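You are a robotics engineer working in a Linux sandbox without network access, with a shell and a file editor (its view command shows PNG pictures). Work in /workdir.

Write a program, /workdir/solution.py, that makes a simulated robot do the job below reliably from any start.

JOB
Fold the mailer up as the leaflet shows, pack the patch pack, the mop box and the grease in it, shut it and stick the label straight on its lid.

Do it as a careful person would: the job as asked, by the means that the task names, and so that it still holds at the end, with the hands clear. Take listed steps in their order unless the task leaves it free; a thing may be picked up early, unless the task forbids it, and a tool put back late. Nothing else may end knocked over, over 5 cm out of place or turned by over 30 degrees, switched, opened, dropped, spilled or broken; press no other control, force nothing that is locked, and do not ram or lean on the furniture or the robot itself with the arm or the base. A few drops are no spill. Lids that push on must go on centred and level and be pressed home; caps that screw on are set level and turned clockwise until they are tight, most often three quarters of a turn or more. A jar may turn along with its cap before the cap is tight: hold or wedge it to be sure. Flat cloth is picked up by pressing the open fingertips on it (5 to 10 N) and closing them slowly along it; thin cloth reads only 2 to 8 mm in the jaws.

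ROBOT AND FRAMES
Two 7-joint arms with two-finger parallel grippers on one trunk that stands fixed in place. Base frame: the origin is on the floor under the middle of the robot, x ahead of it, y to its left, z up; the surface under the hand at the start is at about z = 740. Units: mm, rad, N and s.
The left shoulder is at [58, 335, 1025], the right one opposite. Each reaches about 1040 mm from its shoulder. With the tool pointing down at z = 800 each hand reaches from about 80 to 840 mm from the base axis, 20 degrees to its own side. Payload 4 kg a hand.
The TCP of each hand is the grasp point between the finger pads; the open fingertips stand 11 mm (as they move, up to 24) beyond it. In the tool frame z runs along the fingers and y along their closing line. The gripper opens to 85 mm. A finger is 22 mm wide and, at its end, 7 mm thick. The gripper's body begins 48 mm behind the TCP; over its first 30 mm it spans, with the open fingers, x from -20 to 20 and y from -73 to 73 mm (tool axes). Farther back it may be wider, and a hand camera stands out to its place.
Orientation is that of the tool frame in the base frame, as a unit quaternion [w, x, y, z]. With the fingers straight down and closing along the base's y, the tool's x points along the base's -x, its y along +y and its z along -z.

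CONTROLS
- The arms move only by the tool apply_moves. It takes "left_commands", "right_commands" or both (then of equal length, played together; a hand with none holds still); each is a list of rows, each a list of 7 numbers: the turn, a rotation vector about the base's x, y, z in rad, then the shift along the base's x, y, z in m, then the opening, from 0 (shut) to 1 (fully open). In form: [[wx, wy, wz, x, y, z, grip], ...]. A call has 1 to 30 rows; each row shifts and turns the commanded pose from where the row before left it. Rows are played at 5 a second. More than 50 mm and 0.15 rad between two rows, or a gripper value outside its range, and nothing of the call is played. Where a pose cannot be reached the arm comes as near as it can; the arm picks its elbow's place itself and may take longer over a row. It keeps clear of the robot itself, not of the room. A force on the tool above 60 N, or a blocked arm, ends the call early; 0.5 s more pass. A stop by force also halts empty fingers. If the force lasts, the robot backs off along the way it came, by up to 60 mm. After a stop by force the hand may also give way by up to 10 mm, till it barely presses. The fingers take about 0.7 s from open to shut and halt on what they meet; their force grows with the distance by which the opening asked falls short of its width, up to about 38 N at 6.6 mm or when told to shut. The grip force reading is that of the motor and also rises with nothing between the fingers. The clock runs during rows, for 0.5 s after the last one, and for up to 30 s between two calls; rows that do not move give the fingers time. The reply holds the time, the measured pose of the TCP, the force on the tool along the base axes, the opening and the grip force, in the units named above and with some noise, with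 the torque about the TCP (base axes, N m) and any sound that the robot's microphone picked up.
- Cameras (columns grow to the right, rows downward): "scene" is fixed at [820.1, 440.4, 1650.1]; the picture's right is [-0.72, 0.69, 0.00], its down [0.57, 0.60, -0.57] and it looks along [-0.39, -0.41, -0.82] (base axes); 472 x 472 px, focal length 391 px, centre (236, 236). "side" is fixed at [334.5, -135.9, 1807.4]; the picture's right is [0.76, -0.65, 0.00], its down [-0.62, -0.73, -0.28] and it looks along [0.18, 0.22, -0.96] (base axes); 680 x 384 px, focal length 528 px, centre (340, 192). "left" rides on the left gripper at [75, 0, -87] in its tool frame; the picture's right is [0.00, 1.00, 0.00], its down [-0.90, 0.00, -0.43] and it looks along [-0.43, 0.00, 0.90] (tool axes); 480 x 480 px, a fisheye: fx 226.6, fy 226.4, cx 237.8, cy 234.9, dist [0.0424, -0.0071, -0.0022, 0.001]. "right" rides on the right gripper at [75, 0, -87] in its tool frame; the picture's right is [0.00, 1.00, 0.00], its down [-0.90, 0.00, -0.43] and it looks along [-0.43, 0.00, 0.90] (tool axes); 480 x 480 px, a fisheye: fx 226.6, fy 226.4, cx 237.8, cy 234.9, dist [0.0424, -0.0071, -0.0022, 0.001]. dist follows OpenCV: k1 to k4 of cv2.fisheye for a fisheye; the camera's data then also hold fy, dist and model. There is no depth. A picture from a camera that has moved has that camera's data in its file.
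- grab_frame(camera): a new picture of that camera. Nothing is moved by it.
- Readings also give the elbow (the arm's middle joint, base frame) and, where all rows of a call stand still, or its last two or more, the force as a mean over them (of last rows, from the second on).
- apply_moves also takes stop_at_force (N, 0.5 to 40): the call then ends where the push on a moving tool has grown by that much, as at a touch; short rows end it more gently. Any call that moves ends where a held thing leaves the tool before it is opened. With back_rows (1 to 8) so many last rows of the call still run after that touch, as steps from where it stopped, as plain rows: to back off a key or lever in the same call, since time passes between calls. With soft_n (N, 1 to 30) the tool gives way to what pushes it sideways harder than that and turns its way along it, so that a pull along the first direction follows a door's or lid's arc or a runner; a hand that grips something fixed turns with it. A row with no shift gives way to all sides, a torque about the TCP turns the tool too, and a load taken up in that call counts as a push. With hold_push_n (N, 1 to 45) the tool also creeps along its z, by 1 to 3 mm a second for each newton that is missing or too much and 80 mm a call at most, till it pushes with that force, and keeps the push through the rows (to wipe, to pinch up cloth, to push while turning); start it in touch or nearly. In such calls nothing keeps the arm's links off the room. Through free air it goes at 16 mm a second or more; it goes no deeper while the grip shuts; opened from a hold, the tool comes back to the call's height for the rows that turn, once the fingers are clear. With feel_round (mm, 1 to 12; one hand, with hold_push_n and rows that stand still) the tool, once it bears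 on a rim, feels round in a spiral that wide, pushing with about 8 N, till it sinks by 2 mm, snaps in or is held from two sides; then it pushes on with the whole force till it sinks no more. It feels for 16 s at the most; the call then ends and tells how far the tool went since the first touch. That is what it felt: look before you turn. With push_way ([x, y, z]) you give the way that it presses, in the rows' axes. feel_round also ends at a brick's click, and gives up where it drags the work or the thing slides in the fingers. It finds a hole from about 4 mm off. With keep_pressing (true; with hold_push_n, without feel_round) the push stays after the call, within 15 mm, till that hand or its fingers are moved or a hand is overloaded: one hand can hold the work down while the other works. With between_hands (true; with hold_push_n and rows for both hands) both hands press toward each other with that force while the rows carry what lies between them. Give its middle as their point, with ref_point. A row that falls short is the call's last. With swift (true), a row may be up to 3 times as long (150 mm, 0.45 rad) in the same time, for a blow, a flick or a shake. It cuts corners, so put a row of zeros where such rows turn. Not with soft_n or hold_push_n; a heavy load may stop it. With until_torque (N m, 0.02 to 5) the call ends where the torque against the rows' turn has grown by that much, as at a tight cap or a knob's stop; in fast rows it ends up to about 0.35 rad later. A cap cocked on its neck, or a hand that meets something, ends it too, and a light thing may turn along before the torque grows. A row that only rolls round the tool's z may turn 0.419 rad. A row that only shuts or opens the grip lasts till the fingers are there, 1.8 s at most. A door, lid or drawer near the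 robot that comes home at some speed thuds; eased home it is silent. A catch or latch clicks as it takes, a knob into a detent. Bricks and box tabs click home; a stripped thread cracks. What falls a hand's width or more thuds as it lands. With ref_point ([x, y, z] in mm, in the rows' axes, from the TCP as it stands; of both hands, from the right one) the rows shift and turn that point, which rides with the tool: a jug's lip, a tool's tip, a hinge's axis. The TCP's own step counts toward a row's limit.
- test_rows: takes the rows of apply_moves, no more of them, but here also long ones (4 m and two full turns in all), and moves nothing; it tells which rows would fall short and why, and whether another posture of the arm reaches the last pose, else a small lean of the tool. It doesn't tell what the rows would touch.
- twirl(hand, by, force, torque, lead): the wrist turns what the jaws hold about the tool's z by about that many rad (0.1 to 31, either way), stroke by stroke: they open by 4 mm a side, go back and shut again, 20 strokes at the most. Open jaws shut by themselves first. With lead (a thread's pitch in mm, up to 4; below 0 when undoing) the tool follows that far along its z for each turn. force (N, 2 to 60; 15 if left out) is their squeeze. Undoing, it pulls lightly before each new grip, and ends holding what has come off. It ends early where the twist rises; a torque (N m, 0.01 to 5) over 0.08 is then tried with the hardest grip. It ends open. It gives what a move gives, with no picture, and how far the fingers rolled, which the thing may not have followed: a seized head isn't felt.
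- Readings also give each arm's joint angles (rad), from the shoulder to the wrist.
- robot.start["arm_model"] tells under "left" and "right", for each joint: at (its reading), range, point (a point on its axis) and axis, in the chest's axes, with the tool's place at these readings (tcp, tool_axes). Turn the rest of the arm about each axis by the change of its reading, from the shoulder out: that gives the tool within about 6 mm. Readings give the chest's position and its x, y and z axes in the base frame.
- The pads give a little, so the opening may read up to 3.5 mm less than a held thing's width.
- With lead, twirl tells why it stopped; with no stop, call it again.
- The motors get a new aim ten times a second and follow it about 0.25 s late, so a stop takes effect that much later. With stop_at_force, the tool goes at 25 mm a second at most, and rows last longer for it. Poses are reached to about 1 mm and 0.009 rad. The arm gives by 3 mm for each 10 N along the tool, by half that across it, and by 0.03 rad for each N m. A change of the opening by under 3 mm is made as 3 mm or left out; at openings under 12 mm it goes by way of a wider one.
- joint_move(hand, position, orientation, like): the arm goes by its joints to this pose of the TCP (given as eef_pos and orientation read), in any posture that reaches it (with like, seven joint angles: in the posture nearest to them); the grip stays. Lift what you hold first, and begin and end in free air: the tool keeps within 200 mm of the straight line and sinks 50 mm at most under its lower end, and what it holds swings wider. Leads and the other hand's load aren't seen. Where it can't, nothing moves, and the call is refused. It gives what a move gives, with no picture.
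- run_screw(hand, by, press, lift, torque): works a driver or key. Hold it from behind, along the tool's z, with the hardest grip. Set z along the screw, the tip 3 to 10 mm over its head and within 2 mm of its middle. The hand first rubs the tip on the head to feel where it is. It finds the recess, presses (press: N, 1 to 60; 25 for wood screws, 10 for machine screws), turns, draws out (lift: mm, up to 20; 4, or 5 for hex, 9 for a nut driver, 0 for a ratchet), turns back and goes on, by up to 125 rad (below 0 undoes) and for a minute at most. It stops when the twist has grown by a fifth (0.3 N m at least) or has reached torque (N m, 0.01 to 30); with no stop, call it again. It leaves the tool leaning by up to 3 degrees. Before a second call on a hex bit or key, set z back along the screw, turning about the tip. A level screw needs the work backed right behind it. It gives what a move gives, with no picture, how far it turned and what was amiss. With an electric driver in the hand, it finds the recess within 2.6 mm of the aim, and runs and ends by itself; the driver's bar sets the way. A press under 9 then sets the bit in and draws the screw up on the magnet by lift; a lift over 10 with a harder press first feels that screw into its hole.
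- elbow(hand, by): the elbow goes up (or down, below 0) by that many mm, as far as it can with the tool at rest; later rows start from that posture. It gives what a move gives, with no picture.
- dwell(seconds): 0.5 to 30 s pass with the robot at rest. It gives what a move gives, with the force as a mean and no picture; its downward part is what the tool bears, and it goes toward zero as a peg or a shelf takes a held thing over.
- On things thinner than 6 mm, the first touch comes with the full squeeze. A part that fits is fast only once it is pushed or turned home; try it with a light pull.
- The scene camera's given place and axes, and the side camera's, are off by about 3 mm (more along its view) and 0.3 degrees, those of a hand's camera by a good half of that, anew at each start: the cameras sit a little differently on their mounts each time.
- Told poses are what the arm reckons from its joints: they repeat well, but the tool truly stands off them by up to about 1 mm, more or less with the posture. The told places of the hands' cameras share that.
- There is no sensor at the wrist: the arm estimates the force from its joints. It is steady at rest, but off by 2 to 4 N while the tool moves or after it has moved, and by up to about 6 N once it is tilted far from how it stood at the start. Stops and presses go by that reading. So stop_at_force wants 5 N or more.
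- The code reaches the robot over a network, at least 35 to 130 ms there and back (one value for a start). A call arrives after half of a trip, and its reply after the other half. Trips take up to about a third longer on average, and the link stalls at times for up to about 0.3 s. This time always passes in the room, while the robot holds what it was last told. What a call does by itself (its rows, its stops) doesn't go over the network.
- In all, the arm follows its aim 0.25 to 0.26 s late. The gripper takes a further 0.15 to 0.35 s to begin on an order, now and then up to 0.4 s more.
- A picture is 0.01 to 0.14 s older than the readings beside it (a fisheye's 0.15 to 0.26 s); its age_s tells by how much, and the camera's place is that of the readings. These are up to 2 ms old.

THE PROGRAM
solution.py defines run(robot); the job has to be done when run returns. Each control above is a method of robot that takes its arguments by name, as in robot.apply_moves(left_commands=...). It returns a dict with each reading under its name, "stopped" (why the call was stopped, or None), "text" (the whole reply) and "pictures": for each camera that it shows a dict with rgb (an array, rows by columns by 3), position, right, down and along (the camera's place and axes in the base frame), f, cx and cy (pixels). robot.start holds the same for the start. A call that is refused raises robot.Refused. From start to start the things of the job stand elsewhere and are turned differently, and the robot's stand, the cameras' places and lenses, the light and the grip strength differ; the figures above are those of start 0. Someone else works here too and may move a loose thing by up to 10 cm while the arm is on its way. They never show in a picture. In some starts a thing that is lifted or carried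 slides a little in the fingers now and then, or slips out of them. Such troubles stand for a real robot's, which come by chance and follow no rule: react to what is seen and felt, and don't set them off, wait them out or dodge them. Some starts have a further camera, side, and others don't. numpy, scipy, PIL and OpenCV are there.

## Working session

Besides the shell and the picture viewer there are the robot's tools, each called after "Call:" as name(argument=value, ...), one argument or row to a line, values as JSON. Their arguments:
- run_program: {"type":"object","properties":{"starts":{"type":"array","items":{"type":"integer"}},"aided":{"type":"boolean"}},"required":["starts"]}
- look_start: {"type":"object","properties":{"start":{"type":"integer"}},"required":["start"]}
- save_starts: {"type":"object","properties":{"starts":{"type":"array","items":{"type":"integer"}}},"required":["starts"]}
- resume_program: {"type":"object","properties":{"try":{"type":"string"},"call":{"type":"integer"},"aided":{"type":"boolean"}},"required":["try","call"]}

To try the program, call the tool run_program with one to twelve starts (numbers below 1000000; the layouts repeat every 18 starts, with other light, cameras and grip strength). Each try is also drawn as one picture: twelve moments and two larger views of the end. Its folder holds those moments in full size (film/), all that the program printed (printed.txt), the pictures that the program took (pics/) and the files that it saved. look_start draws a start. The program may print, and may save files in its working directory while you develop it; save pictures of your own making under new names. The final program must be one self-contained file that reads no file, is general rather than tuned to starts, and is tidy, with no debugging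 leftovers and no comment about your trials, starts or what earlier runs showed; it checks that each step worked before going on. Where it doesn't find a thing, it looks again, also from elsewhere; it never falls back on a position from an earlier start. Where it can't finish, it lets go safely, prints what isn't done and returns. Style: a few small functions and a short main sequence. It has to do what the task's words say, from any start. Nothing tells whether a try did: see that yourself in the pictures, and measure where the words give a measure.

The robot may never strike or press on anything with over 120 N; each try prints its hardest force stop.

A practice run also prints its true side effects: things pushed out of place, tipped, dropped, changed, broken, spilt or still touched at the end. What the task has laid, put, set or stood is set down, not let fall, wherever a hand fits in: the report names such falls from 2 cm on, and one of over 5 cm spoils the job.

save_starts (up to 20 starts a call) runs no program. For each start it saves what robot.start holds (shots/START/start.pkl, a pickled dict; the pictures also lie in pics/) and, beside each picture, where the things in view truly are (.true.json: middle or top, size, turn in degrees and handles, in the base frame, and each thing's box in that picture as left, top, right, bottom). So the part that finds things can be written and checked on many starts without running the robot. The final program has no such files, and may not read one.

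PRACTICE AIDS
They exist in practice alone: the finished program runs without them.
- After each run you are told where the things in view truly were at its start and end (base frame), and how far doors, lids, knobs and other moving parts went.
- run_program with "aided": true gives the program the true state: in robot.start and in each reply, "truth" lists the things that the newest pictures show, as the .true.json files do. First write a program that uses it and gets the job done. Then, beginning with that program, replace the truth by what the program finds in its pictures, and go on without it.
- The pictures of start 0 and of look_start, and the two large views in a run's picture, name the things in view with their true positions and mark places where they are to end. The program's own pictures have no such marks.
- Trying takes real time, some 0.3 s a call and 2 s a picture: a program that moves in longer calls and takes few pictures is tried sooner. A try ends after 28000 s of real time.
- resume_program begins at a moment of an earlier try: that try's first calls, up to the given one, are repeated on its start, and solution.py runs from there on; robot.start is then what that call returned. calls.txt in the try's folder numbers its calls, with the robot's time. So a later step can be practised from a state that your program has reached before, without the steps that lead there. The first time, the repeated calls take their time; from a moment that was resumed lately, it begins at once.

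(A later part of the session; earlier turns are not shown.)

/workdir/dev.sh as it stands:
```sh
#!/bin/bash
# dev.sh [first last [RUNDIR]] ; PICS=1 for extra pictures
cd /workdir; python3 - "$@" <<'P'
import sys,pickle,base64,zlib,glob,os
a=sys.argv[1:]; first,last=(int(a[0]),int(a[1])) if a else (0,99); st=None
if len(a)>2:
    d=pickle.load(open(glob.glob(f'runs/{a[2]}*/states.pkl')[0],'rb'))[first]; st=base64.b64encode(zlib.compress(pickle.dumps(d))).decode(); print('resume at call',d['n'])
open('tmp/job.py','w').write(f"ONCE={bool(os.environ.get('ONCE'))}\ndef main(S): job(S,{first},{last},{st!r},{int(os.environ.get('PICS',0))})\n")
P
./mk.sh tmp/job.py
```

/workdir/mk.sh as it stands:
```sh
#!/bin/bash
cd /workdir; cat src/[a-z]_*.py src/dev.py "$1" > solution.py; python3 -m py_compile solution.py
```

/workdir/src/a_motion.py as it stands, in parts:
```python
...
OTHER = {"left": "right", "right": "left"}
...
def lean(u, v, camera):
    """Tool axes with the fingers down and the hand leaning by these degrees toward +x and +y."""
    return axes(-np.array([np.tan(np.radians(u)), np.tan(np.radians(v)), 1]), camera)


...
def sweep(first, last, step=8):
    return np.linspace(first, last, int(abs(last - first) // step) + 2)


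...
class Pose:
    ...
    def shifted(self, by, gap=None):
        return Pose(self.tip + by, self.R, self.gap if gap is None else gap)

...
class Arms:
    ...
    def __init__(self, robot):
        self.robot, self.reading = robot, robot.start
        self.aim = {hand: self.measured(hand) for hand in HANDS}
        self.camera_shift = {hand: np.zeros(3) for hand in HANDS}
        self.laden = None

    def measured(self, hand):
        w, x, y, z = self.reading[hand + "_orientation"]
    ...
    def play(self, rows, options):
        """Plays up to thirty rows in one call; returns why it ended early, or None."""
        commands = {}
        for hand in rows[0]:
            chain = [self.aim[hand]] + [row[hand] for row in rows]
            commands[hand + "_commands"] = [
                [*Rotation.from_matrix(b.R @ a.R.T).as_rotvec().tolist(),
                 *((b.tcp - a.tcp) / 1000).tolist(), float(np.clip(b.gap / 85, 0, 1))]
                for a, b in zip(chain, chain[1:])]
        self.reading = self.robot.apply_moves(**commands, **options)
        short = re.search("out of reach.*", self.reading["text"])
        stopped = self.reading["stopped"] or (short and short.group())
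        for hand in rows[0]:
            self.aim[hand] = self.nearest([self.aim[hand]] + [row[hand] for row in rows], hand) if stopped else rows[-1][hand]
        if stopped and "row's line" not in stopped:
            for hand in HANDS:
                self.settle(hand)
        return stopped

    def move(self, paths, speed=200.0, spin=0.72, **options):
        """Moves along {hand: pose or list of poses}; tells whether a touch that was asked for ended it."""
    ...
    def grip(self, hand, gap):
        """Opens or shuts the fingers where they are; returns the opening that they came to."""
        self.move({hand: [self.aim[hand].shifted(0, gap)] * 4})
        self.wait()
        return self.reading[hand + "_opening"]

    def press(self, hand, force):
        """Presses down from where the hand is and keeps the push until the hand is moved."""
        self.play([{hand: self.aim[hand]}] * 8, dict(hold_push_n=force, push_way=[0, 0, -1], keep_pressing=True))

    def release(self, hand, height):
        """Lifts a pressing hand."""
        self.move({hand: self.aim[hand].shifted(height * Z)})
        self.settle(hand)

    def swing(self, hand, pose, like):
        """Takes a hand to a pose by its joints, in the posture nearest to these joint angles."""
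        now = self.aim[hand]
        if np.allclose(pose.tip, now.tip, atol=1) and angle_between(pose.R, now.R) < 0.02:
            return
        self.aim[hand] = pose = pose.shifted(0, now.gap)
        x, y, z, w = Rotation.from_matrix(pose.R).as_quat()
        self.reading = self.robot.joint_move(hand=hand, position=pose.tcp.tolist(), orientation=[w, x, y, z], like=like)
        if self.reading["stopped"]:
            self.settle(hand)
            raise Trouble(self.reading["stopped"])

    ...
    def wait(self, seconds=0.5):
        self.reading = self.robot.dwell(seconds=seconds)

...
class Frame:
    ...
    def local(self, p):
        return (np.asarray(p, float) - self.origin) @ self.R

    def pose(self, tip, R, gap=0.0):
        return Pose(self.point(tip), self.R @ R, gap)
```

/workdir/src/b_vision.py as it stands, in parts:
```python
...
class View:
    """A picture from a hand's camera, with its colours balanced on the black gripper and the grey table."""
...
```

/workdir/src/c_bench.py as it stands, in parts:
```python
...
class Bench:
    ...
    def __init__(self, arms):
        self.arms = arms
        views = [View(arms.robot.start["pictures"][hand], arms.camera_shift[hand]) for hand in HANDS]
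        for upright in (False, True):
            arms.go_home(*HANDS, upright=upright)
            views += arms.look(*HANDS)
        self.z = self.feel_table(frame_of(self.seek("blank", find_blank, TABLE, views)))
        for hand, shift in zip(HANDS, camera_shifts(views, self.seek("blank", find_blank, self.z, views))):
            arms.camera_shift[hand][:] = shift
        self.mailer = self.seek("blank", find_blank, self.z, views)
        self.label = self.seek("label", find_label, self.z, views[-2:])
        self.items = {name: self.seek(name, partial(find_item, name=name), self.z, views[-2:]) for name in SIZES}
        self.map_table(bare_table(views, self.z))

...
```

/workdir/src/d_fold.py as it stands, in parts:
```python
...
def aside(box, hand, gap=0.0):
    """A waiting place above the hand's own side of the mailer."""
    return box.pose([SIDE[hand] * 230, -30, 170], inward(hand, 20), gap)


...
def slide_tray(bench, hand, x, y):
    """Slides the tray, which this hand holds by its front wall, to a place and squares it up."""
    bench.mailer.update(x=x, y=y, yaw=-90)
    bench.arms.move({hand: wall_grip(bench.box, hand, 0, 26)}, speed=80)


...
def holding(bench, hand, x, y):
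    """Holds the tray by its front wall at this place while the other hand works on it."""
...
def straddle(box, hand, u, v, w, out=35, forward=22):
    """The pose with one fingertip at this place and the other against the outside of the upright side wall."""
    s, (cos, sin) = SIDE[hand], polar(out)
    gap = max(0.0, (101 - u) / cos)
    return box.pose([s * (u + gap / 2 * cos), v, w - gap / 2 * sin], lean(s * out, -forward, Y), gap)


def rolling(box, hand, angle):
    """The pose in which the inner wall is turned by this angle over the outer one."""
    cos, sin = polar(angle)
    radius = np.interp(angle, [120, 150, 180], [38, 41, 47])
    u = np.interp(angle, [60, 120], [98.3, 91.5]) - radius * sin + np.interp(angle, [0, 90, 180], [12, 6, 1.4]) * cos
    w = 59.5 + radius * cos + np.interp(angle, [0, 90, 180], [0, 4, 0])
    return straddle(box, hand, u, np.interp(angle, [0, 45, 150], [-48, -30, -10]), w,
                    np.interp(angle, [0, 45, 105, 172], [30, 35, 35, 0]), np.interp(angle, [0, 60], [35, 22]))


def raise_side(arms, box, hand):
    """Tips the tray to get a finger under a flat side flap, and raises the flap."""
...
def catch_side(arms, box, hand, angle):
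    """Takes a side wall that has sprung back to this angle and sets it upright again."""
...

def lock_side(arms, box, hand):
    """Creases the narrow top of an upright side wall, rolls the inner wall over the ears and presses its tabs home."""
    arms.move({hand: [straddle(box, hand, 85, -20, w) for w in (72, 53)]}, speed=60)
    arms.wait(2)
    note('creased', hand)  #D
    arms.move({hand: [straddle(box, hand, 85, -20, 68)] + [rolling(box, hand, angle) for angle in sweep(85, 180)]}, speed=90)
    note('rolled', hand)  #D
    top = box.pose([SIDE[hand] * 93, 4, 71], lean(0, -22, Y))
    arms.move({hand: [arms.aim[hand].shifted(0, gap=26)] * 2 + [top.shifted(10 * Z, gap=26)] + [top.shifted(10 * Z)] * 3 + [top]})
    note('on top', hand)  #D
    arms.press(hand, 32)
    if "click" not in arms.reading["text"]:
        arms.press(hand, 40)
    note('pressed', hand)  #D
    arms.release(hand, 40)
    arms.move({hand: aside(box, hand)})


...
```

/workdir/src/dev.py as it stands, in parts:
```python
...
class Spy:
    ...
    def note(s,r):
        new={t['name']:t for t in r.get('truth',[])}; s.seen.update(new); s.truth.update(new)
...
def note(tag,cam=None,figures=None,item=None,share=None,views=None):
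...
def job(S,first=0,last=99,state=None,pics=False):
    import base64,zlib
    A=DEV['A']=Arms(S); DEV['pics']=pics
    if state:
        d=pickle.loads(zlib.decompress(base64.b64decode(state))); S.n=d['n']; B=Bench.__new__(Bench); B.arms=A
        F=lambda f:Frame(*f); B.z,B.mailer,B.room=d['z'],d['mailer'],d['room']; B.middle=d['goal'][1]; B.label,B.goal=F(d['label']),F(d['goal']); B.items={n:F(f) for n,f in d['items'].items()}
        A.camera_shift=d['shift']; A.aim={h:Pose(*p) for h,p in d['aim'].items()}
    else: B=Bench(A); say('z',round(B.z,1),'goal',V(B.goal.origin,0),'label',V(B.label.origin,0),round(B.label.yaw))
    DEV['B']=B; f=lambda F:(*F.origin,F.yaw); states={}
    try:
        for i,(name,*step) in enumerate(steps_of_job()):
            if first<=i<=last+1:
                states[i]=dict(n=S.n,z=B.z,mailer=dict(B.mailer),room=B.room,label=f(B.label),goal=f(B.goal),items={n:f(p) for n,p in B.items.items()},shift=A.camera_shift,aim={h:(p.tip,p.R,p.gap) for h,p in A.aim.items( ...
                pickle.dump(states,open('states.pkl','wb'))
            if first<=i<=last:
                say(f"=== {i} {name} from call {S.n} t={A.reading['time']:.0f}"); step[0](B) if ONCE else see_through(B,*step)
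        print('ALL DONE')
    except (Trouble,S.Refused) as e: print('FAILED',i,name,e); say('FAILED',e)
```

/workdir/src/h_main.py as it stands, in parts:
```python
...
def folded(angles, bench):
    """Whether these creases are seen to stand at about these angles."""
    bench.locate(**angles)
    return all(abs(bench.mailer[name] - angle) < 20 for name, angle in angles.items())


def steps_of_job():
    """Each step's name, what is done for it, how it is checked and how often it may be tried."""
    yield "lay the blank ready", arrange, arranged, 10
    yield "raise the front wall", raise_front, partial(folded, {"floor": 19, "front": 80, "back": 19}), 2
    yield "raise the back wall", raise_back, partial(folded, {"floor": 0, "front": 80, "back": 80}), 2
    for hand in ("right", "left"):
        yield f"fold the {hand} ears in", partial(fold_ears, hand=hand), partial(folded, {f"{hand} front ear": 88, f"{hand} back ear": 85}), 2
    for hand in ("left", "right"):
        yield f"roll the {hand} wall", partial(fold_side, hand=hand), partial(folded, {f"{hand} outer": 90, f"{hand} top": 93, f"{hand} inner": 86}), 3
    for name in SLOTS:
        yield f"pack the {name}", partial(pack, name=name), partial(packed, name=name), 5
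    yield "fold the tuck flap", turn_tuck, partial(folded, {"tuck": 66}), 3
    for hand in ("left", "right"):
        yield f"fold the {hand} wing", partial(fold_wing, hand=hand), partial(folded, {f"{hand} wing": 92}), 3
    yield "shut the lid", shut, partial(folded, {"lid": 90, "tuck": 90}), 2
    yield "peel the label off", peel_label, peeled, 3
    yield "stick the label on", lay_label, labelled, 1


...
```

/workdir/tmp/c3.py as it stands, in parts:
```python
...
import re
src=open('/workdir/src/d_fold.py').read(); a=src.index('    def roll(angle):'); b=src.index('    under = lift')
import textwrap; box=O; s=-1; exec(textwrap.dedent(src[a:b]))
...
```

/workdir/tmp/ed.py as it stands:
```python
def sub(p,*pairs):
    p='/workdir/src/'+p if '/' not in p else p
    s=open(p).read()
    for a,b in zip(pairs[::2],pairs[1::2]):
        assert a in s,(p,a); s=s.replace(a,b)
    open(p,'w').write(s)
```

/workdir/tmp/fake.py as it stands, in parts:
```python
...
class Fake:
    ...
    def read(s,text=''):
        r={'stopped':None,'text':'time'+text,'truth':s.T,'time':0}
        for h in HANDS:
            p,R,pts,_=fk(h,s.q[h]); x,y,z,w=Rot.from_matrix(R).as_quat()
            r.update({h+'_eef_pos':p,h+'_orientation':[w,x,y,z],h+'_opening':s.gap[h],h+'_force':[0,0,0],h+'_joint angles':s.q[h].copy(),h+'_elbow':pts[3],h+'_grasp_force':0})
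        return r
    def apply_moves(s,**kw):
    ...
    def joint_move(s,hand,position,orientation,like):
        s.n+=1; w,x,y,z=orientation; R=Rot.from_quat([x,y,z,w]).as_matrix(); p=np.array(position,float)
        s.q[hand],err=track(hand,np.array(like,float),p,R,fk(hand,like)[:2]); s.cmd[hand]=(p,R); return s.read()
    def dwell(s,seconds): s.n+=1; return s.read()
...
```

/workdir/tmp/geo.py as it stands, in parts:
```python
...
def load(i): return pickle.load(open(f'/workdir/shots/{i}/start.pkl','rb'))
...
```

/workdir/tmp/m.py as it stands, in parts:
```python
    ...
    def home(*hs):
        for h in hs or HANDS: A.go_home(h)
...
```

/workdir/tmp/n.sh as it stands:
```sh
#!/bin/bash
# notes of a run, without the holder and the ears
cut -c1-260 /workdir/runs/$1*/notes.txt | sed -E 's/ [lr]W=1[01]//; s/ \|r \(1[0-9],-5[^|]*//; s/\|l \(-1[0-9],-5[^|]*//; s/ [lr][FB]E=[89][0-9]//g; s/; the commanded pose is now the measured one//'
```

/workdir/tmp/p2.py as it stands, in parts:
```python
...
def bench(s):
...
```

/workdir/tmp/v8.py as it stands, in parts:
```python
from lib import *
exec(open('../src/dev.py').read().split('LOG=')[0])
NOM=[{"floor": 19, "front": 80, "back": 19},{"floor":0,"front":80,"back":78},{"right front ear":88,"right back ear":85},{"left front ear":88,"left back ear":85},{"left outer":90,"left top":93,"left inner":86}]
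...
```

```bash
cd /workdir && python3 - <<'P'
import pickle
L=pickle.load(open('runs/044_start29/log.pkl','rb'))
for n,name,r in L:
    if 143<=n<=157 or 174<=n<=187:
        h='left' if n<160 else 'right'
        print(n,name,r.get('time'),r.get(h+'_opening'),r.get(h+'_grasp_force'),r.get(h+'_force'),r.get(h+'_wrist_torque'), {t['name'][7:]:t['now'] for t in r.get('truth',[]) if 'now' in t and h in t['name'] and 'wing' not in t['name']})
print([t for t in L[-1][2].get('truth',[]) if 'inner' in t['name'] or t['name']=='mailer'])
P
grep -l "click" runs/*/printed.txt runs/*/notes.txt 2>/dev/null | head -30
```

```text
143 apply_moves 332.0 0.0 22.4 [1.1, 2.2, -0.6] [-0.35, 0.1, -0.43] {'left inner wall': -0.1, 'left wall top': 0.0, 'left outer wall': 0.2, 'left front ear': 87.4, 'left back ear': 85.6}
144 apply_moves 333.2 0.0 22.9 [-1.1, 3.1, -3.1] [-0.39, -0.04, -0.43] {'left inner wall': 0.4, 'left wall top': 1.8, 'left outer wall': 21.5, 'left front ear': 87.4, 'left back ear': 85.6}
145 apply_moves 337.7 45.5 0.9 [-2.5, 2.6, 1.8] [-0.53, -0.07, -0.15] {'left wall top': 58.3, 'left front ear': 90.4, 'left inner wall': 12.1, 'left outer wall': 90.4, 'left back ear': 90.3}
146 dwell 338.8 45.5 1.0 [-1.9, 1.9, 1.5] [-0.53, -0.11, -0.11] {'left wall top': 58.7, 'left front ear': 90.0, 'left inner wall': 12.1, 'left outer wall': 90.4, 'left back ear': 90.4}
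147 apply_moves 340.1 21.2 4.2 [-1.4, 2.9, 8.9] [-0.92, 0.06, -0.37] {'left wall top': 69.4, 'left front ear': 89.9, 'left outer wall': 90.3, 'left inner wall': 47.7, 'left back ear': 89.8}
148 dwell 342.7 20.7 2.0 [1.0, 2.1, 5.0] [-0.73, 0.15, -0.39] {'left wall top': 85.7, 'left front ear': 89.6, 'left outer wall': 90.0, 'left inner wall': 41.4, 'left back ear': 89.6}
149 apply_moves 346.7 12.9 7.2 [-2.2, -0.5, 8.3] [-0.27, 0.09, -0.09] {'left front ear': 89.5, 'left inner wall': 106.2, 'left outer wall': 89.6, 'left wall top': 69.7, 'left back ear': 89.5}
150 dwell 347.8 12.4 5.7 [-1.2, -1.7, 6.9] [-0.3, 0.06, -0.07] {'left front ear': 89.5, 'left inner wall': 106.4, 'left outer wall': 89.6, 'left wall top': 69.7, 'left back ear': 89.5}
151 apply_moves 352.1 0.0 22.9 [2.3, 0.6, -2.0] [-0.14, 0.25, -0.06] {'left wall top': 69.5, 'left inner wall': 109.2, 'left outer wall': 89.8, 'left front ear': 89.5, 'left back ear': 89.5}
152 dwell 353.1 0.0 22.3 [1.5, 0.0, -1.0] [-0.11, 0.27, -0.06] {'left wall top': 69.5, 'left inner wall': 109.1, 'left outer wall': 89.8, 'left front ear': 89.5, 'left back ear': 89.5}
153 apply_moves 355.3 0.0 18.3 [-8.7, 3.3, 31.3] [-0.24, 0.55, 0.01] {'left wall top': 70.1, 'left inner wall': 108.4, 'left outer wall': 89.8, 'left front ear': 89.5, 'left back ear': 89.5}
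154 apply_moves 357.4 0.0 18.4 [-11.5, 3.9, 39.8] [-0.19, 0.58, 0.03] {'left wall top': 70.3, 'left inner wall': 108.1, 'left outer wall': 89.8, 'left front ear': 89.5, 'left back ear': 89.5}
155 dwell 358.5 0.0 17.9 [-10.1, 3.8, 39.5] [-0.21, 0.55, 0.02] {'left wall top': 70.3, 'left inner wall': 108.1, 'left outer wall': 89.8, 'left front ear': 89.5, 'left back ear': 89.5}
156 apply_moves 359.2 0.0 22.6 [0.8, -0.7, -1.5] [0.0, 0.12, -0.32] {'left wall top': 69.6, 'left inner wall': 108.7, 'left outer wall': 89.8, 'left front ear': 89.5, 'left back ear': 89.5}
157 apply_moves 362.0 0.0 23.0 [-0.2, 2.4, -0.5] [-0.37, -0.05, -0.26] {'left front ear': 89.5, 'left inner wall': 108.6, 'left wall top': 69.6, 'left outer wall': 89.8}
174 apply_moves 386.8 0.0 22.5 [-0.3, -1.4, -3.9] [0.25, -0.37, -0.03] {'right inner wall': 0.4, 'right wall top': 0.4, 'right outer wall': 0.4, 'right front ear': 88.3}
175 apply_moves 388.0 0.0 22.6 [-2.8, -1.1, -4.6] [0.0, -0.43, 0.02] {'right inner wall': 0.6, 'right wall top': 2.5, 'right outer wall': 24.5, 'right front ear': 88.3}
176 apply_moves 392.5 45.5 1.1 [-2.7, -3.2, -0.3] [0.38, -0.3, 0.01] {'right wall top': 55.9, 'right inner wall': 11.6, 'right front ear': 90.0, 'right outer wall': 90.4, 'right back ear': 90.0}
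177 dwell 393.6 45.5 0.7 [-1.5, -3.0, 0.1] [0.4, -0.28, 0.01] {'right wall top': 55.9, 'right inner wall': 11.5, 'right front ear': 90.0, 'right outer wall': 90.4, 'right back ear': 90.0}
178 apply_moves 394.9 19.1 3.5 [-3.1, -1.1, 8.8] [0.13, -0.32, 0.01] {'right wall top': 93.3, 'right front ear': 89.4, 'right outer wall': 89.0, 'right inner wall': 9.2, 'right back ear': 89.6}
179 dwell 397.5 19.6 3.4 [-2.8, -0.6, 7.9] [0.1, -0.32, 0.0] {'right wall top': 96.0, 'right front ear': 89.4, 'right outer wall': 89.1, 'right inner wall': 9.3, 'right back ear': 89.4}
180 apply_moves 401.5 19.6 22.1 [-3.3, 3.5, 8.5] [0.24, 0.09, -0.08] {'right front ear': 89.4, 'right inner wall': 82.3, 'right outer wall': 88.8, 'right wall top': 84.0, 'right back ear': 89.4}
181 dwell 402.6 19.6 21.9 [-3.3, 3.4, 8.8] [0.2, 0.13, -0.08] {'right front ear': 89.4, 'right inner wall': 82.9, 'right outer wall': 88.8, 'right wall top': 83.6, 'right back ear': 89.4}
182 apply_moves 407.0 0.0 17.9 [-0.2, -0.1, 1.7] [-0.13, -0.03, 0.17] {'right inner wall': 55.0, 'right front ear': 88.5, 'right wall top': 61.9, 'right back ear': 86.0, 'right outer wall': 38.2}
183 dwell 408.1 0.0 17.7 [-0.1, -0.4, 1.4] [-0.13, -0.06, 0.19] {'right inner wall': 55.0, 'right front ear': 88.5, 'right wall top': 61.9, 'right back ear': 86.0, 'right outer wall': 38.2}
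184 apply_moves 410.2 0.0 18.2 [-10.2, -3.9, 32.5] [0.02, 0.02, 0.26] {'right inner wall': 63.1, 'right front ear': 92.1, 'right back ear': 92.4, 'right wall top': 61.2, 'right outer wall': 38.2}
185 apply_moves 412.4 0.0 18.2 [-13.3, -3.2, 39.9] [0.02, 0.12, 0.23] {'right inner wall': 65.1, 'right front ear': 102.5, 'right back ear': 102.8, 'right wall top': 59.1, 'right outer wall': 40.0}
186 dwell 413.4 0.0 17.7 [-12.4, -2.4, 38.1] [0.03, 0.11, 0.24] {'right inner wall': 65.1, 'right front ear': 105.9, 'right back ear': 106.0, 'right wall top': 59.1, 'right outer wall': 40.5}
187 apply_moves 414.1 0.0 18.1 [-0.7, -0.8, -0.7] [0.01, -0.27, -0.02] {'right inner wall': 50.3, 'right wall top': 57.9, 'right front ear': 88.7, 'right back ear': 86.2, 'right outer wall': 41.7}
[{'name': 'mailer', 'centre': [555.0, 65.0, 741.0], 'size': [196.0, 113.0, 3.0], 'yaw': -90.0, 'tilt': 0, 'foot_top_z': [740.0, 743.0]}, {'name': 'mailer left inner wall', 'centre': [555.0, 176.0, 802.0], 'handles': [[555.0, 157.0, 810.0]], 'moves': 'turns', 'axis': [1.0, 0.0, 0.0], 'pivot': [555.0, 202.0, 791.0], 'now': 63.7, 'shut_open': [90.0, 0.0]}]
runs/027_start7/printed.txt
runs/028_start7/printed.txt
runs/041_start29/notes.txt
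```

```bash
cd /workdir && grep -n -B9 -A1 "click" runs/027_start7/printed.txt runs/028_start7/printed.txt | cut -c1-230 | sed 's/runs\/0//; s/_start7.printed.txt//' ; ls runs/027_start7 runs/028_start7; ls tmp/src_old; grep -n "def roll" -A40 tmp/src_old/d*.py | head -70
```

```text
27-8-      gaps [(23.9, 2.3), (3.1, 17.4)]
27-9-[116] rolled 180: M(1,5,1) -1 t0 | F=86 lFE=89 lBE=89 lO=89 lT=80 lI=89 lW=10 rFE=88 rBE=85 rO=1 |l (-91,-11,17) d(5,-1,5) f(6,-4,8) |r (17,-54,27) d(-1,4,8) f(3,1,10)
27-10-      gaps [(19.2, 14.7), (3.1, 16.8)]
27-11-[119] squeezed: M(0,5,1) -1 t0 | F=86 lFE=90 lBE=90 lO=90 lT=71 lI=109 lW=10 rFE=88 rBE=85 rO=1 |l (-95,-10,17) d(0,-0,6) f(1,-5,9) |r (17,-54,27) d(-1,4,8) f(3,1,9)
27-12-      gaps [(9.6, 15.8), (3.1, 17.4)]
27-13-[121] dragged down: M(0,5,1) -1 t0 | F=86 lFE=90 lBE=90 lO=90 lT=74 lI=107 lW=10 rFE=88 rBE=85 rO=1 |l (-95,-10,17) d(0,-0,9) f(1,-7,16) |r (17,-54,27) d(-1,4,8) f(2,2,10)
27-14-      gaps [(9.6, 15.5), (3.1, 17.4)]
27-15-[123] side done: M(0,4,2) -1 t0 | F=86 lFE=90 lBE=90 lO=90 lT=76 lI=103 lW=10 rFE=88 rBE=85 rO=1 |l (-95,-11,82) d(1,-1,0) f(2,-2,-0) |r (17,-54,27) d(-1,3,8) f(3,1,10)
27-16-      gaps [(25.7, 0.0), (3.1, 17.2)]
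27:17:   [125] heard: click, click
27-18-[126] pressed 10: M(0,4,1) -1 t0 | F=87 lFE=90 lBE=90 lO=90 lT=81 lI=98 lW=10 rFE=88 rBE=85 rO=1 |l (-94,-1,63) d(1,-1,-3) f(-1,-3,10) |r (17,-54,27) d(-1,3,8) f(2,2,10)
--
28-1-=== stage 4 from call 102
28-2-[111] squeezed: M(1,5,1) -1 t0 | F=86 lFE=90 lBE=90 lO=90 lT=71 lI=109 lW=10 rFE=88 rBE=85 rO=1 |l (-95,-11,14) d(1,-1,2) f(2,-3,5) |r (17,-54,27) d(-1,4,8) f(3,2,11)
28-3-      gaps [(9.6, 21.6), (3.1, 16.8)]
28:4:   [113] heard: click, click
28-5-[114] pressed: M(0,4,1) -1 t0 | F=86 lid=1 lFE=90 lBE=90 lO=90 lT=94 lI=86 lW=10 rFE=88 rBE=85 |l (-91,4,63) d(2,-0,-8) f(-0,-13,33) |r (17,-54,27) d(-1,3,8) f(2,3,10)
28-6-=== stage 5 from call 121
28-7-[134] squeezed: M(0,5,1) 1 t0 | F=87 lFE=90 lO=90 lT=93 lI=86 rFE=90 rBE=90 rO=90 rT=73 rI=107 |l (-18,-54,24) d(0,3,5) f(2,-1,8) |r (95,-12,15) d(-1,-2,3) f(1,-6,6)
28-8-      gaps [(3.1, 17.7), (9.6, 17.7)]
28:9:   [136] heard: click, click
28-10-[137] pressed: M(0,4,1) 1 t0 | F=87 lFE=90 lT=93 lI=86 rFE=90 rBE=90 rO=90 rT=94 rI=86 |l (-18,-54,24) d(0,3,5) f(2,-0,7) |r (91,3,64) d(-2,-1,-7) f(5,-12,32)
runs/027_start7:
calls.txt
film
film.png
log.pkl
pics
printed.txt
solution.py

runs/028_start7:
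calls.txt
film
film.png
log.pkl
pics
printed.txt
solution.py
a_motion.py
b_vision.py
d_fold.py
dev.py
e_pack.py
f_shut.py
g_label.py
tmp/src_old/d_fold.py:165:def roll_side(arms, box, hand):
tmp/src_old/d_fold.py-166-    """Raises an outer wall and rolls its inner wall over the ears until the tabs take."""
tmp/src_old/d_fold.py-167-    s, holder = SIDE[hand], OTHER[hand]
tmp/src_old/d_fold.py-168-
tmp/src_old/d_fold.py-169-    def lift(angle, v=-48):
tmp/src_old/d_fold.py-170-        cos, sin = polar(angle)
tmp/src_old/d_fold.py-171-        tip = [s * (109 + 70 * cos), v, 1.4 + 70 * sin - np.interp(angle, [32, 60, 90], [26, 19, 5])]
tmp/src_old/d_fold.py-172-        return box.pose(tip, lean(s * 30, -35, Y))
tmp/src_old/d_fold.py-173-
tmp/src_old/d_fold.py:174:    def roll(angle):
tmp/src_old/d_fold.py-175-        cos, sin = polar(angle)
tmp/src_old/d_fold.py-176-        out = np.interp(angle, [0, 45, 105, 172], [30, 35, 35, 0])
tmp/src_old/d_fold.py-177-        R = lean(s * out, np.interp(angle, [0, 60], [-35, -22]), Y)
tmp/src_old/d_fold.py-178-        radius = np.interp(angle, [120, 155, 180], [40, 49, 47])
tmp/src_old/d_fold.py-179-        u = np.interp(angle, [60, 120], [98.3, 91.5]) - radius * sin + np.interp(angle, [0, 90, 180], [12, 6, 1.4]) * cos
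tmp/src_old/d_fold.py-180-        w = 59.5 + radius * cos + np.interp(angle, [0, 90, 180], [0, 4, 0])
tmp/src_old/d_fold.py-181-        gap = max(0.0, (101 - u) / polar(out)[0])
tmp/src_old/d_fold.py-182-        return box.pose([s * (u + gap / 2 * polar(out)[0]), np.interp(angle, [0, 45, 150], [-48, -30, -10]), w - gap / 2 * polar(out)[1]], R, gap)
tmp/src_old/d_fold.py-183-
tmp/src_old/d_fold.py-184-    under = lift(32, -85)
tmp/src_old/d_fold.py-185-    arms.move({holder: wall_grip(tipped(box, hand, 10), holder, 0, 23), hand: [under.shifted(90 * Z), under]})
tmp/src_old/d_fold.py-186-    arms.move({hand: lift(32)}, speed=80)
tmp/src_old/d_fold.py-187-    arms.move({holder: wall_grip(box, holder, 0, 19)}, speed=40)
tmp/src_old/d_fold.py-188-    arms.move({hand: [lift(angle) for angle in sweep(32, 90)] + [roll(angle) for angle in sweep(0, 180)]}, speed=110)
tmp/src_old/d_fold.py-189-    arms.move({hand: roll(180).shifted(0, gap=0)})
tmp/src_old/d_fold.py-190-    arms.wait()
tmp/src_old/d_fold.py-191-    note('squeezed', hand)  #D
tmp/src_old/d_fold.py-192-    top = box.pose([s * 93, 4, 71], lean(0, -22, Y))
tmp/src_old/d_fold.py-193-    arms.move({hand: [roll(180).shifted(0, gap=26)] * 2 + [top.shifted(10 * Z, gap=26)] + [top.shifted(10 * Z)] * 3 + [top]})
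tmp/src_old/d_fold.py-194-    arms.press(hand, 32)
tmp/src_old/d_fold.py-195-    note('pressed', hand)  #D
tmp/src_old/d_fold.py-196-    arms.release(hand, 40 * Z)
tmp/src_old/d_fold.py-197-    arms.move({hand: aside(box, hand)})
```

```bash
cd /workdir && cat tmp/ed.py && python3 - <<'P'
import sys; sys.path.insert(0,'tmp')
from ed import sub
sub('src/d_fold.py',
"radius = np.interp(angle, [120, 150, 180], [38, 41, 47])","radius = np.interp(angle, [110, 145, 160, 180], [38, 50, 44, 39])",
"""    arms.move({hand: [straddle(box, hand, 85, -20, w) for w in (72, 53)]}, speed=60)""","""    arms.move({hand: [straddle(box, hand, 87, -20, w) for w in (72, 52)]}, speed=60)""",
"""    arms.move({hand: [straddle(box, hand, 85, -20, 68)] + [rolling(box, hand, angle) for angle in sweep(85, 180)]}, speed=90)
    note('rolled', hand)  #D
""","""    arms.move({hand: [straddle(box, hand, 87, -20, 68)] + [rolling(box, hand, angle) for angle in sweep(85, 180)]}, speed=90)
    note('rolled', hand)  #D
    arms.grip(hand, 0)
    note('squeezed', hand)  #D
    arms.move({hand: arms.aim[hand].shifted(-9 * Z)}, speed=30)
    note('dragged', hand)  #D
""")
P
PICS=1 ONCE=1 ./dev.sh 5 6 038_start29
```

```text
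def sub(p,*pairs):
    p='/workdir/src/'+p if '/' not in p else p
    s=open(p).read()
    for a,b in zip(pairs[::2],pairs[1::2]):
        assert a in s,(p,a); s=s.replace(a,b)
    open(p,'w').write(s)
resume at call 136
```

Call:
resume_program(
  try="038_start29",
  call=136,
  aided=true,
)

```text
start 29: the program ran to its end; ended at 433 s after 60 calls; force stops 0; side effects: none; picture: runs/045_start29/film.png
truly, at the start (base frame, mm): mailer middle [521.0, 54.0, 741.0], turned -86.0 degrees; patch pack middle [576.0, 365.0, 749.0], turned -75.0 degrees; mailer inside top [525.0, 55.0, 743.0], turned -86.0 degrees; mop box middle [473.0, 408.0, 748.0], turned 77.0 degrees; grease middle [593.0, -319.0, 750.0], turned -99.0 degrees; label middle [660.0, -305.0, 816.0], turned -69.0 degrees; mailer right inner wall middle [533.0, -137.0, 741.0], turned to 0.0 degrees (shut 90.0, open 0.0); mailer right wall top middle [531.0, -105.0, 741.0], turned to 0.0 degrees (shut 90.0, open 0.0); mailer right outer wall middle [529.0, -73.0, 741.0], turned to -0.0 degrees (shut 90.0, open 0.0); mailer right front ear middle [445.0, -71.0, 741.0], turned to -0.0 degrees (shut 90.0, open 0.0); label feeder middle [709.0, -286.0, 777.0], turned -69.0 degrees; mailer right back ear middle [613.0, -60.0, 741.0], turned to 0.0 degrees (shut 90.0, open 0.0); mailer left front ear middle [429.0, 168.0, 741.0], turned to -0.0 degrees (shut 90.0, open 0.0); mailer left outer wall middle [513.0, 182.0, 741.0], turned to -0.0 degrees (shut 90.0, open 0.0); mailer left wall top middle [511.0, 214.0, 741.0], turned to 0.0 degrees (shut 90.0, open 0.0); mailer left inner wall middle [509.0, 246.0, 741.0], turned to 0.0 degrees (shut 90.0, open 0.0)
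truly, at the end (base frame, mm): mailer middle [554.0, 67.0, 741.0], turned -90.0 degrees; patch pack middle [576.0, 365.0, 749.0], turned -75.0 degrees; mailer inside top [558.0, 67.0, 743.0], turned -90.0 degrees; mop box middle [473.0, 408.0, 748.0], turned 77.0 degrees; grease middle [593.0, -319.0, 750.0], turned -99.0 degrees; label middle [660.0, -305.0, 816.0], turned -69.0 degrees; mailer right lid wing middle [611.0, -41.0, 855.0], turned to 0.1 degrees (shut 90.0, open 0.0); mailer right wall top middle [554.0, -28.0, 799.0], turned to 92.8 degrees (shut 90.0, open 0.0); mailer left lid wing middle [607.0, 175.0, 855.0], turned to 10.9 degrees (shut 90.0, open 0.0); mailer right outer wall middle [554.0, -31.0, 771.0], turned to 89.5 degrees (shut 90.0, open 0.0); mailer right inner wall middle [554.0, -24.0, 771.0], turned to 86.5 degrees (shut 90.0, open 0.0); mailer right front ear middle [522.0, -28.0, 770.0], turned to 89.5 degrees (shut 90.0, open 0.0); mailer right back ear middle [586.0, -28.0, 770.0], turned to 89.5 degrees (shut 90.0, open 0.0); mailer left wall top middle [554.0, 163.0, 799.0], turned to 93.6 degrees (shut 90.0, open 0.0); mailer tuck flap middle [612.0, 67.0, 935.0], turned to 0.0 degrees (shut 90.0, open 0.0); mailer lid middle [611.0, 67.0, 854.0], turned to 0.4 degrees (shut 90.0, open 0.0)
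truly, parts that move: mailer right inner wall turns from 90 (shut) to 0 (open) degrees: 0 at the start, 0 to 107.7 on the way, 86.5 at the end; mailer right wall top turns from 90 (shut) to 0 (open) degrees: 0 at the start, 0 to 98.4 on the way, 92.8 at the end; mailer right outer wall turns from 90 (shut) to 0 (open) degrees: -0 at the start, -0 to 90.4 on the way, 89.5 at the end; mailer right front ear turns from 90 (shut) to 0 (open) degrees: -0 at the start, -0 to 90.1 on the way, 89.5 at the end; mailer right back ear turns from 90 (shut) to 0 (open) degrees: 0 at the start, 0 to 90 on the way, 89.5 at the end; mailer left front ear turns from 90 (shut) to 0 (open) degrees: -0 at the start, -0 to 90.2 on the way, 89.5 at the end; mailer left outer wall turns from 90 (shut) to 0 (open) degrees: -0 at the start, -0 to 90.4 on the way, 89.5 at the end; mailer left wall top turns from 90 (shut) to 0 (open) degrees: 0 at the start, 0 to 95.2 on the way, 93.6 at the end
ALL DONE
```

```bash
cd /workdir && tmp/n.sh 045
```

```text
=== 5 roll the left wall from call 136 t=317
[139] wall gripped: M(-3.0,-0.3,1.1) 0 t0 | F=87 B=84
[141] carried: M(-3.0,0.0,1.1) 0 t1 | F=86 B=83
[146] raised: M(-2.0,5.0,0.1) -1 t0 | F=86 lO=90 lT=60 lI=12 |l (-83,-26,64) d(-0,-0,1) f(-4,-2,1) g45.5
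[148] creased: M(-2.0,4.0,0.1) -1 t0 | F=86 lO=90 lT=92 lI=26 |l (-94,-19,53) d(0,1,6) f(-4,-0,7) g19.1
[150] rolled: M(-3.0,4.0,0.1) 0 t0 | F=86 lO=90 lT=77 lI=102 |l (-95,-11,19) d(1,-1,-1) f(0,-2,-4) g12.4
[152] squeezed: M(-3.0,3.0,0.1) 0 t0 | F=86 lO=90 lT=78 lI=103 |l (-97,-10,21) d(-1,-0,0) f(-2,-0,-1) g9.7
[154] dragged: M(-3.0,3.0,0.1) 0 t0 | F=86 lO=90 lT=78 lI=103 |l (-96,-10,21) d(-1,-0,9) f(-4,-5,16) g9.7
[156] on top: M(-3.0,3.0,0.1) 0 t0 | F=86 lO=90 lT=78 lI=101 |l (-93,5,72) d(0,1,1) f(-1,2,-0) g0.0
   [157] heard: click, click
[158] pressed: M(-4.0,3.0,0.1) 0 t0 | F=86 lO=90 lT=95 lI=85 |l (-87,7,57) d(6,3,-14) f(4,-5,29) g0.0
=== 6 roll the right wall from call 165 t=375
[170] wall gripped: M(-3.0,1.0,1.1) 0 t0 | F=87 B=88 lO=90 lT=94 lI=86 
[172] carried: M(-3.0,-1.0,1.1) 0 t0 | F=87 B=88 lO=90 lT=94 lI=86 
[177] raised: M(-4.0,3.0,1.1) 1 t0 | F=87 lO=90 lT=94 lI=86 rO=90 rT=56 rI=12 |r (82,-26,64) d(-1,-1,2) f(2,-2,2) g46.0
[179] creased: M(-4.0,3.0,0.1) 1 t0 | F=87 lO=90 lT=94 lI=86 rO=89 rT=98 rI=8 |r (92,-19,54) d(-2,1,7) f(1,-4,9) g17.9
[181] rolled: M(0.0,2.0,1.1) 1 t1 | F=87 lO=90 lT=94 lI=86 rO=89 rT=72 rI=102 |r (93,-11,23) d(-3,-1,2) f(-6,-5,0) g16.1
[183] squeezed: M(-1.0,2.0,1.1) 1 t0 | F=87 lO=90 lT=94 lI=86 rO=90 rT=72 rI=108 |r (95,-10,23) d(-1,-0,2) f(-2,-3,1) g9.7
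[185] dragged: M(-1.0,2.0,0.1) 1 t0 | F=87 lO=90 lT=94 lI=86 rO=90 rT=73 rI=107 |r (95,-10,23) d(-1,0,11) f(1,-7,17) g9.7
[187] on top: M(-1.0,2.0,1.1) 0 t0 | F=87 lT=94 lI=86 rO=90 rT=78 rI=101 |r (92,4,72) d(-1,-0,1) f(-0,-0,-2) g0.0
   [188] heard: click, click
[189] pressed: M(-1.0,2.0,0.1) 0 t0 | F=87 lT=94 lI=86 rO=90 rT=94 rI=86 |r (91,5,63) d(-2,1,-8) f(3,-9,32) g0.0
```

```bash
cd /workdir && python3 - <<'P'
import pickle
L=pickle.load(open('runs/045_start29/log.pkl','rb'))
for n,name,r in L:
    if n in(157,156): print({k:v for k,v in r.items() if k!='truth' and not k.startswith(('left','right'))})
P
```

```text
{'stopped': None, 'time': 359.2, 'chest position': [-0.2, 0.1, 1024.9], 'chest axes': [[1.0, 0.0, 0.0001], [0.0, 1.0, 0.0], [-0.0001, 0.0, 1.0]]}
{'stopped': None, 'time': 361.4, 'chest position': [-0.6, -0.3, 1024.6], 'chest axes': [[1.0, 0.0, 0.0008], [0.0, 1.0, 0.0002], [-0.0008, -0.0002, 1.0]], 'heard': 'click, click'}
```

```bash
cd /workdir && python3 - <<'P'
import sys; sys.path.insert(0,'tmp')
from ed import sub
sub('src/a_motion.py',
"""        self.laden = None

    def measured""","""        self.laden, self.clicks = None, 0

    def call(self, control, **arguments):
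        self.reading = getattr(self.robot, control)(**arguments)
        self.clicks += (self.reading.get("heard") or "").count("click")

    def measured""",
"""self.reading = self.robot.apply_moves(**commands, **options)""","""self.call("apply_moves", **commands, **options)""",
"""self.reading = self.robot.joint_move(hand=hand, position""","""self.call("joint_move", hand=hand, position""",
"""self.reading = self.robot.dwell(seconds=seconds)""","""self.call("dwell", seconds=seconds)""")
sub('src/c_bench.py',"""        self.arms = arms
        views = [View(""","""        self.arms, self.locked = arms, set()
        views = [View(""")
sub('src/dev.py',"B.arms=A\n","B.arms=A; B.locked=set()\n")
s=open('src/d_fold.py').read()
a=s.index('def lock_side'); 
s=s[:a]+'''def roll_inner(arms, box, hand):
    """Creases the narrow top of an upright side wall and rolls the inner wall over the ears until its tabs catch."""
    arms.move({hand: [straddle(box, hand, 87, -20, w) for w in (72, 52)]}, speed=60)
    arms.wait(2)
    note('creased', hand)  #D
    arms.move({hand: [straddle(box, hand, 87, -20, 68)] + [rolling(box, hand, angle) for angle in sweep(85, 180)]}, speed=90)
    note('rolled', hand)  #D
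    arms.grip(hand, 0)
    arms.move({hand: arms.aim[hand].shifted(-9 * Z)}, speed=30)
    note('dragged', hand)  #D


def press_tabs(arms, box, hand):
    """Goes from round a rolled wall onto its top and presses it down; tells whether both tabs clicked home."""
    before = arms.clicks
    top = box.pose([box.local(arms.measured(hand).tip)[0], 4, 71], lean(0, -22, Y))
    arms.move({hand: [arms.aim[hand].shifted(0, gap=26)] * 2 + [top.shifted(10 * Z, gap=26)] + [top.shifted(10 * Z)] * 3 + [top]})
    note('on top', hand)  #D
    for force in (28, 42):
        if arms.clicks < before + 2:
            arms.press(hand, force)
    note('pressed', hand)  #D
    arms.release(hand, 40)
    return arms.clicks > before


def fold_side(bench, hand):
    with holding(bench, OTHER[hand], 580, bench.middle + (-15 if hand == "left" else 50)):
        arms, box, angle = bench.arms, bench.box, bench.mailer.get(f"{hand} outer", 0)
        if angle < 20:
            raise_side(arms, box, hand)
        else:
            catch_side(arms, box, hand, angle)
        note('raised', hand)  #D
        roll_inner(arms, box, hand)
        if press_tabs(arms, box, hand):
            bench.locked.add(hand)
        arms.move({hand: aside(box, hand)})
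        slide_tray(bench, OTHER[hand], 555, bench.middle)
'''
open('src/d_fold.py','w').write(s)
sub('src/h_main.py',
"""def steps_of_job""","""def rolled(bench, hand):
    return folded({f"{hand} outer": 90, f"{hand} top": 93, f"{hand} inner": 86}, bench) and hand in bench.locked


def steps_of_job""",
"""partial(folded, {f"{hand} outer": 90, f"{hand} top": 93, f"{hand} inner": 86}), 3""","""partial(rolled, hand=hand), 3""")
P
PICS=1 ./dev.sh 5 99 038_start29
```

```text
resume at call 136
```

Call:
resume_program(
  try="038_start29",
  call=136,
  aided=true,
)

```text
start 29: the program ran to its end; ended at 554 s after 135 calls; force stops 0; side effects: none; picture: runs/046_start29/film.png
truly, at the start (base frame, mm): mailer middle [521.0, 54.0, 741.0], turned -86.0 degrees; patch pack middle [576.0, 365.0, 749.0], turned -75.0 degrees; mailer inside top [525.0, 55.0, 743.0], turned -86.0 degrees; mop box middle [473.0, 408.0, 748.0], turned 77.0 degrees; grease middle [593.0, -319.0, 750.0], turned -99.0 degrees; label middle [660.0, -305.0, 816.0], turned -69.0 degrees; mailer right inner wall middle [533.0, -137.0, 741.0], turned to 0.0 degrees (shut 90.0, open 0.0); mailer right wall top middle [531.0, -105.0, 741.0], turned to 0.0 degrees (shut 90.0, open 0.0); mailer right outer wall middle [529.0, -73.0, 741.0], turned to -0.0 degrees (shut 90.0, open 0.0); mailer right front ear middle [445.0, -71.0, 741.0], turned to -0.0 degrees (shut 90.0, open 0.0); label feeder middle [709.0, -286.0, 777.0], turned -69.0 degrees; mailer right back ear middle [613.0, -60.0, 741.0], turned to 0.0 degrees (shut 90.0, open 0.0); mailer left front ear middle [429.0, 168.0, 741.0], turned to -0.0 degrees (shut 90.0, open 0.0); mailer left outer wall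 middle [513.0, 182.0, 741.0], turned to -0.0 degrees (shut 90.0, open 0.0); mailer left wall top middle [511.0, 214.0, 741.0], turned to 0.0 degrees (shut 90.0, open 0.0); mailer left inner wall middle [509.0, 246.0, 741.0], turned to 0.0 degrees (shut 90.0, open 0.0)
truly, at the end (base frame, mm): mailer middle [554.0, 67.0, 741.0], turned -90.0 degrees; patch pack middle [576.0, 365.0, 749.0], turned -75.0 degrees; mailer inside top [558.0, 67.0, 743.0], turned -90.0 degrees; mop box middle [473.0, 408.0, 748.0], turned 77.0 degrees; grease middle [593.0, -319.0, 750.0], turned -99.0 degrees; label middle [660.0, -305.0, 816.0], turned -69.0 degrees; mailer left lid wing middle [606.0, 175.0, 855.0], turned to 10.8 degrees (shut 90.0, open 0.0); mailer tuck flap middle [611.0, 67.0, 935.0], turned to 0.0 degrees (shut 90.0, open 0.0); mailer left wall top middle [554.0, 162.0, 799.0], turned to 92.2 degrees (shut 90.0, open 0.0); mailer left front ear middle [521.0, 162.0, 770.0], turned to 89.5 degrees (shut 90.0, open 0.0); mailer left outer wall middle [553.0, 165.0, 771.0], turned to 89.5 degrees (shut 90.0, open 0.0); mailer left inner wall middle [554.0, 158.0, 771.0], turned to 87.1 degrees (shut 90.0, open 0.0); mailer lid middle [611.0, 67.0, 854.0], turned to 0.0 degrees (shut 90.0, open 0.0); mailer left back ear middle [585.0, 162.0, 769.0], turned to 89.5 degrees (shut 90.0, open 0.0); mailer right lid wing middle [611.0, -41.0, 855.0], turned to 0.1 degrees (shut 90.0, open 0.0); mailer front wall middle [497.0, 67.0, 770.0], turned to 89.0 degrees (shut 90.0, open 0.0)
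truly, parts that move: mailer right inner wall turns from 90 (shut) to 0 (open) degrees: 0 at the start, 0 to 104.8 on the way, 86.1 at the end; mailer right wall top turns from 90 (shut) to 0 (open) degrees: 0 at the start, 0 to 98.6 on the way, 93.2 at the end; mailer right outer wall turns from 90 (shut) to 0 (open) degrees: -0 at the start, -0 to 90.5 on the way, 89.5 at the end; mailer right front ear turns from 90 (shut) to 0 (open) degrees: -0 at the start, -0 to 90.1 on the way, 89.5 at the end; mailer right back ear turns from 90 (shut) to 0 (open) degrees: 0 at the start, 0 to 90.1 on the way, 89.5 at the end; mailer left front ear turns from 90 (shut) to 0 (open) degrees: -0 at the start, -0 to 90.4 on the way, 89.5 at the end; mailer left outer wall turns from 90 (shut) to 0 (open) degrees: -0 at the start, -0 to 90.4 on the way, 89.5 at the end; mailer left wall top turns from 90 (shut) to 0 (open) degrees: 0 at the start, 0 to 93.9 on the way, 92.2 at the end
FAILED 6 roll the right wall it was not seen to work
```

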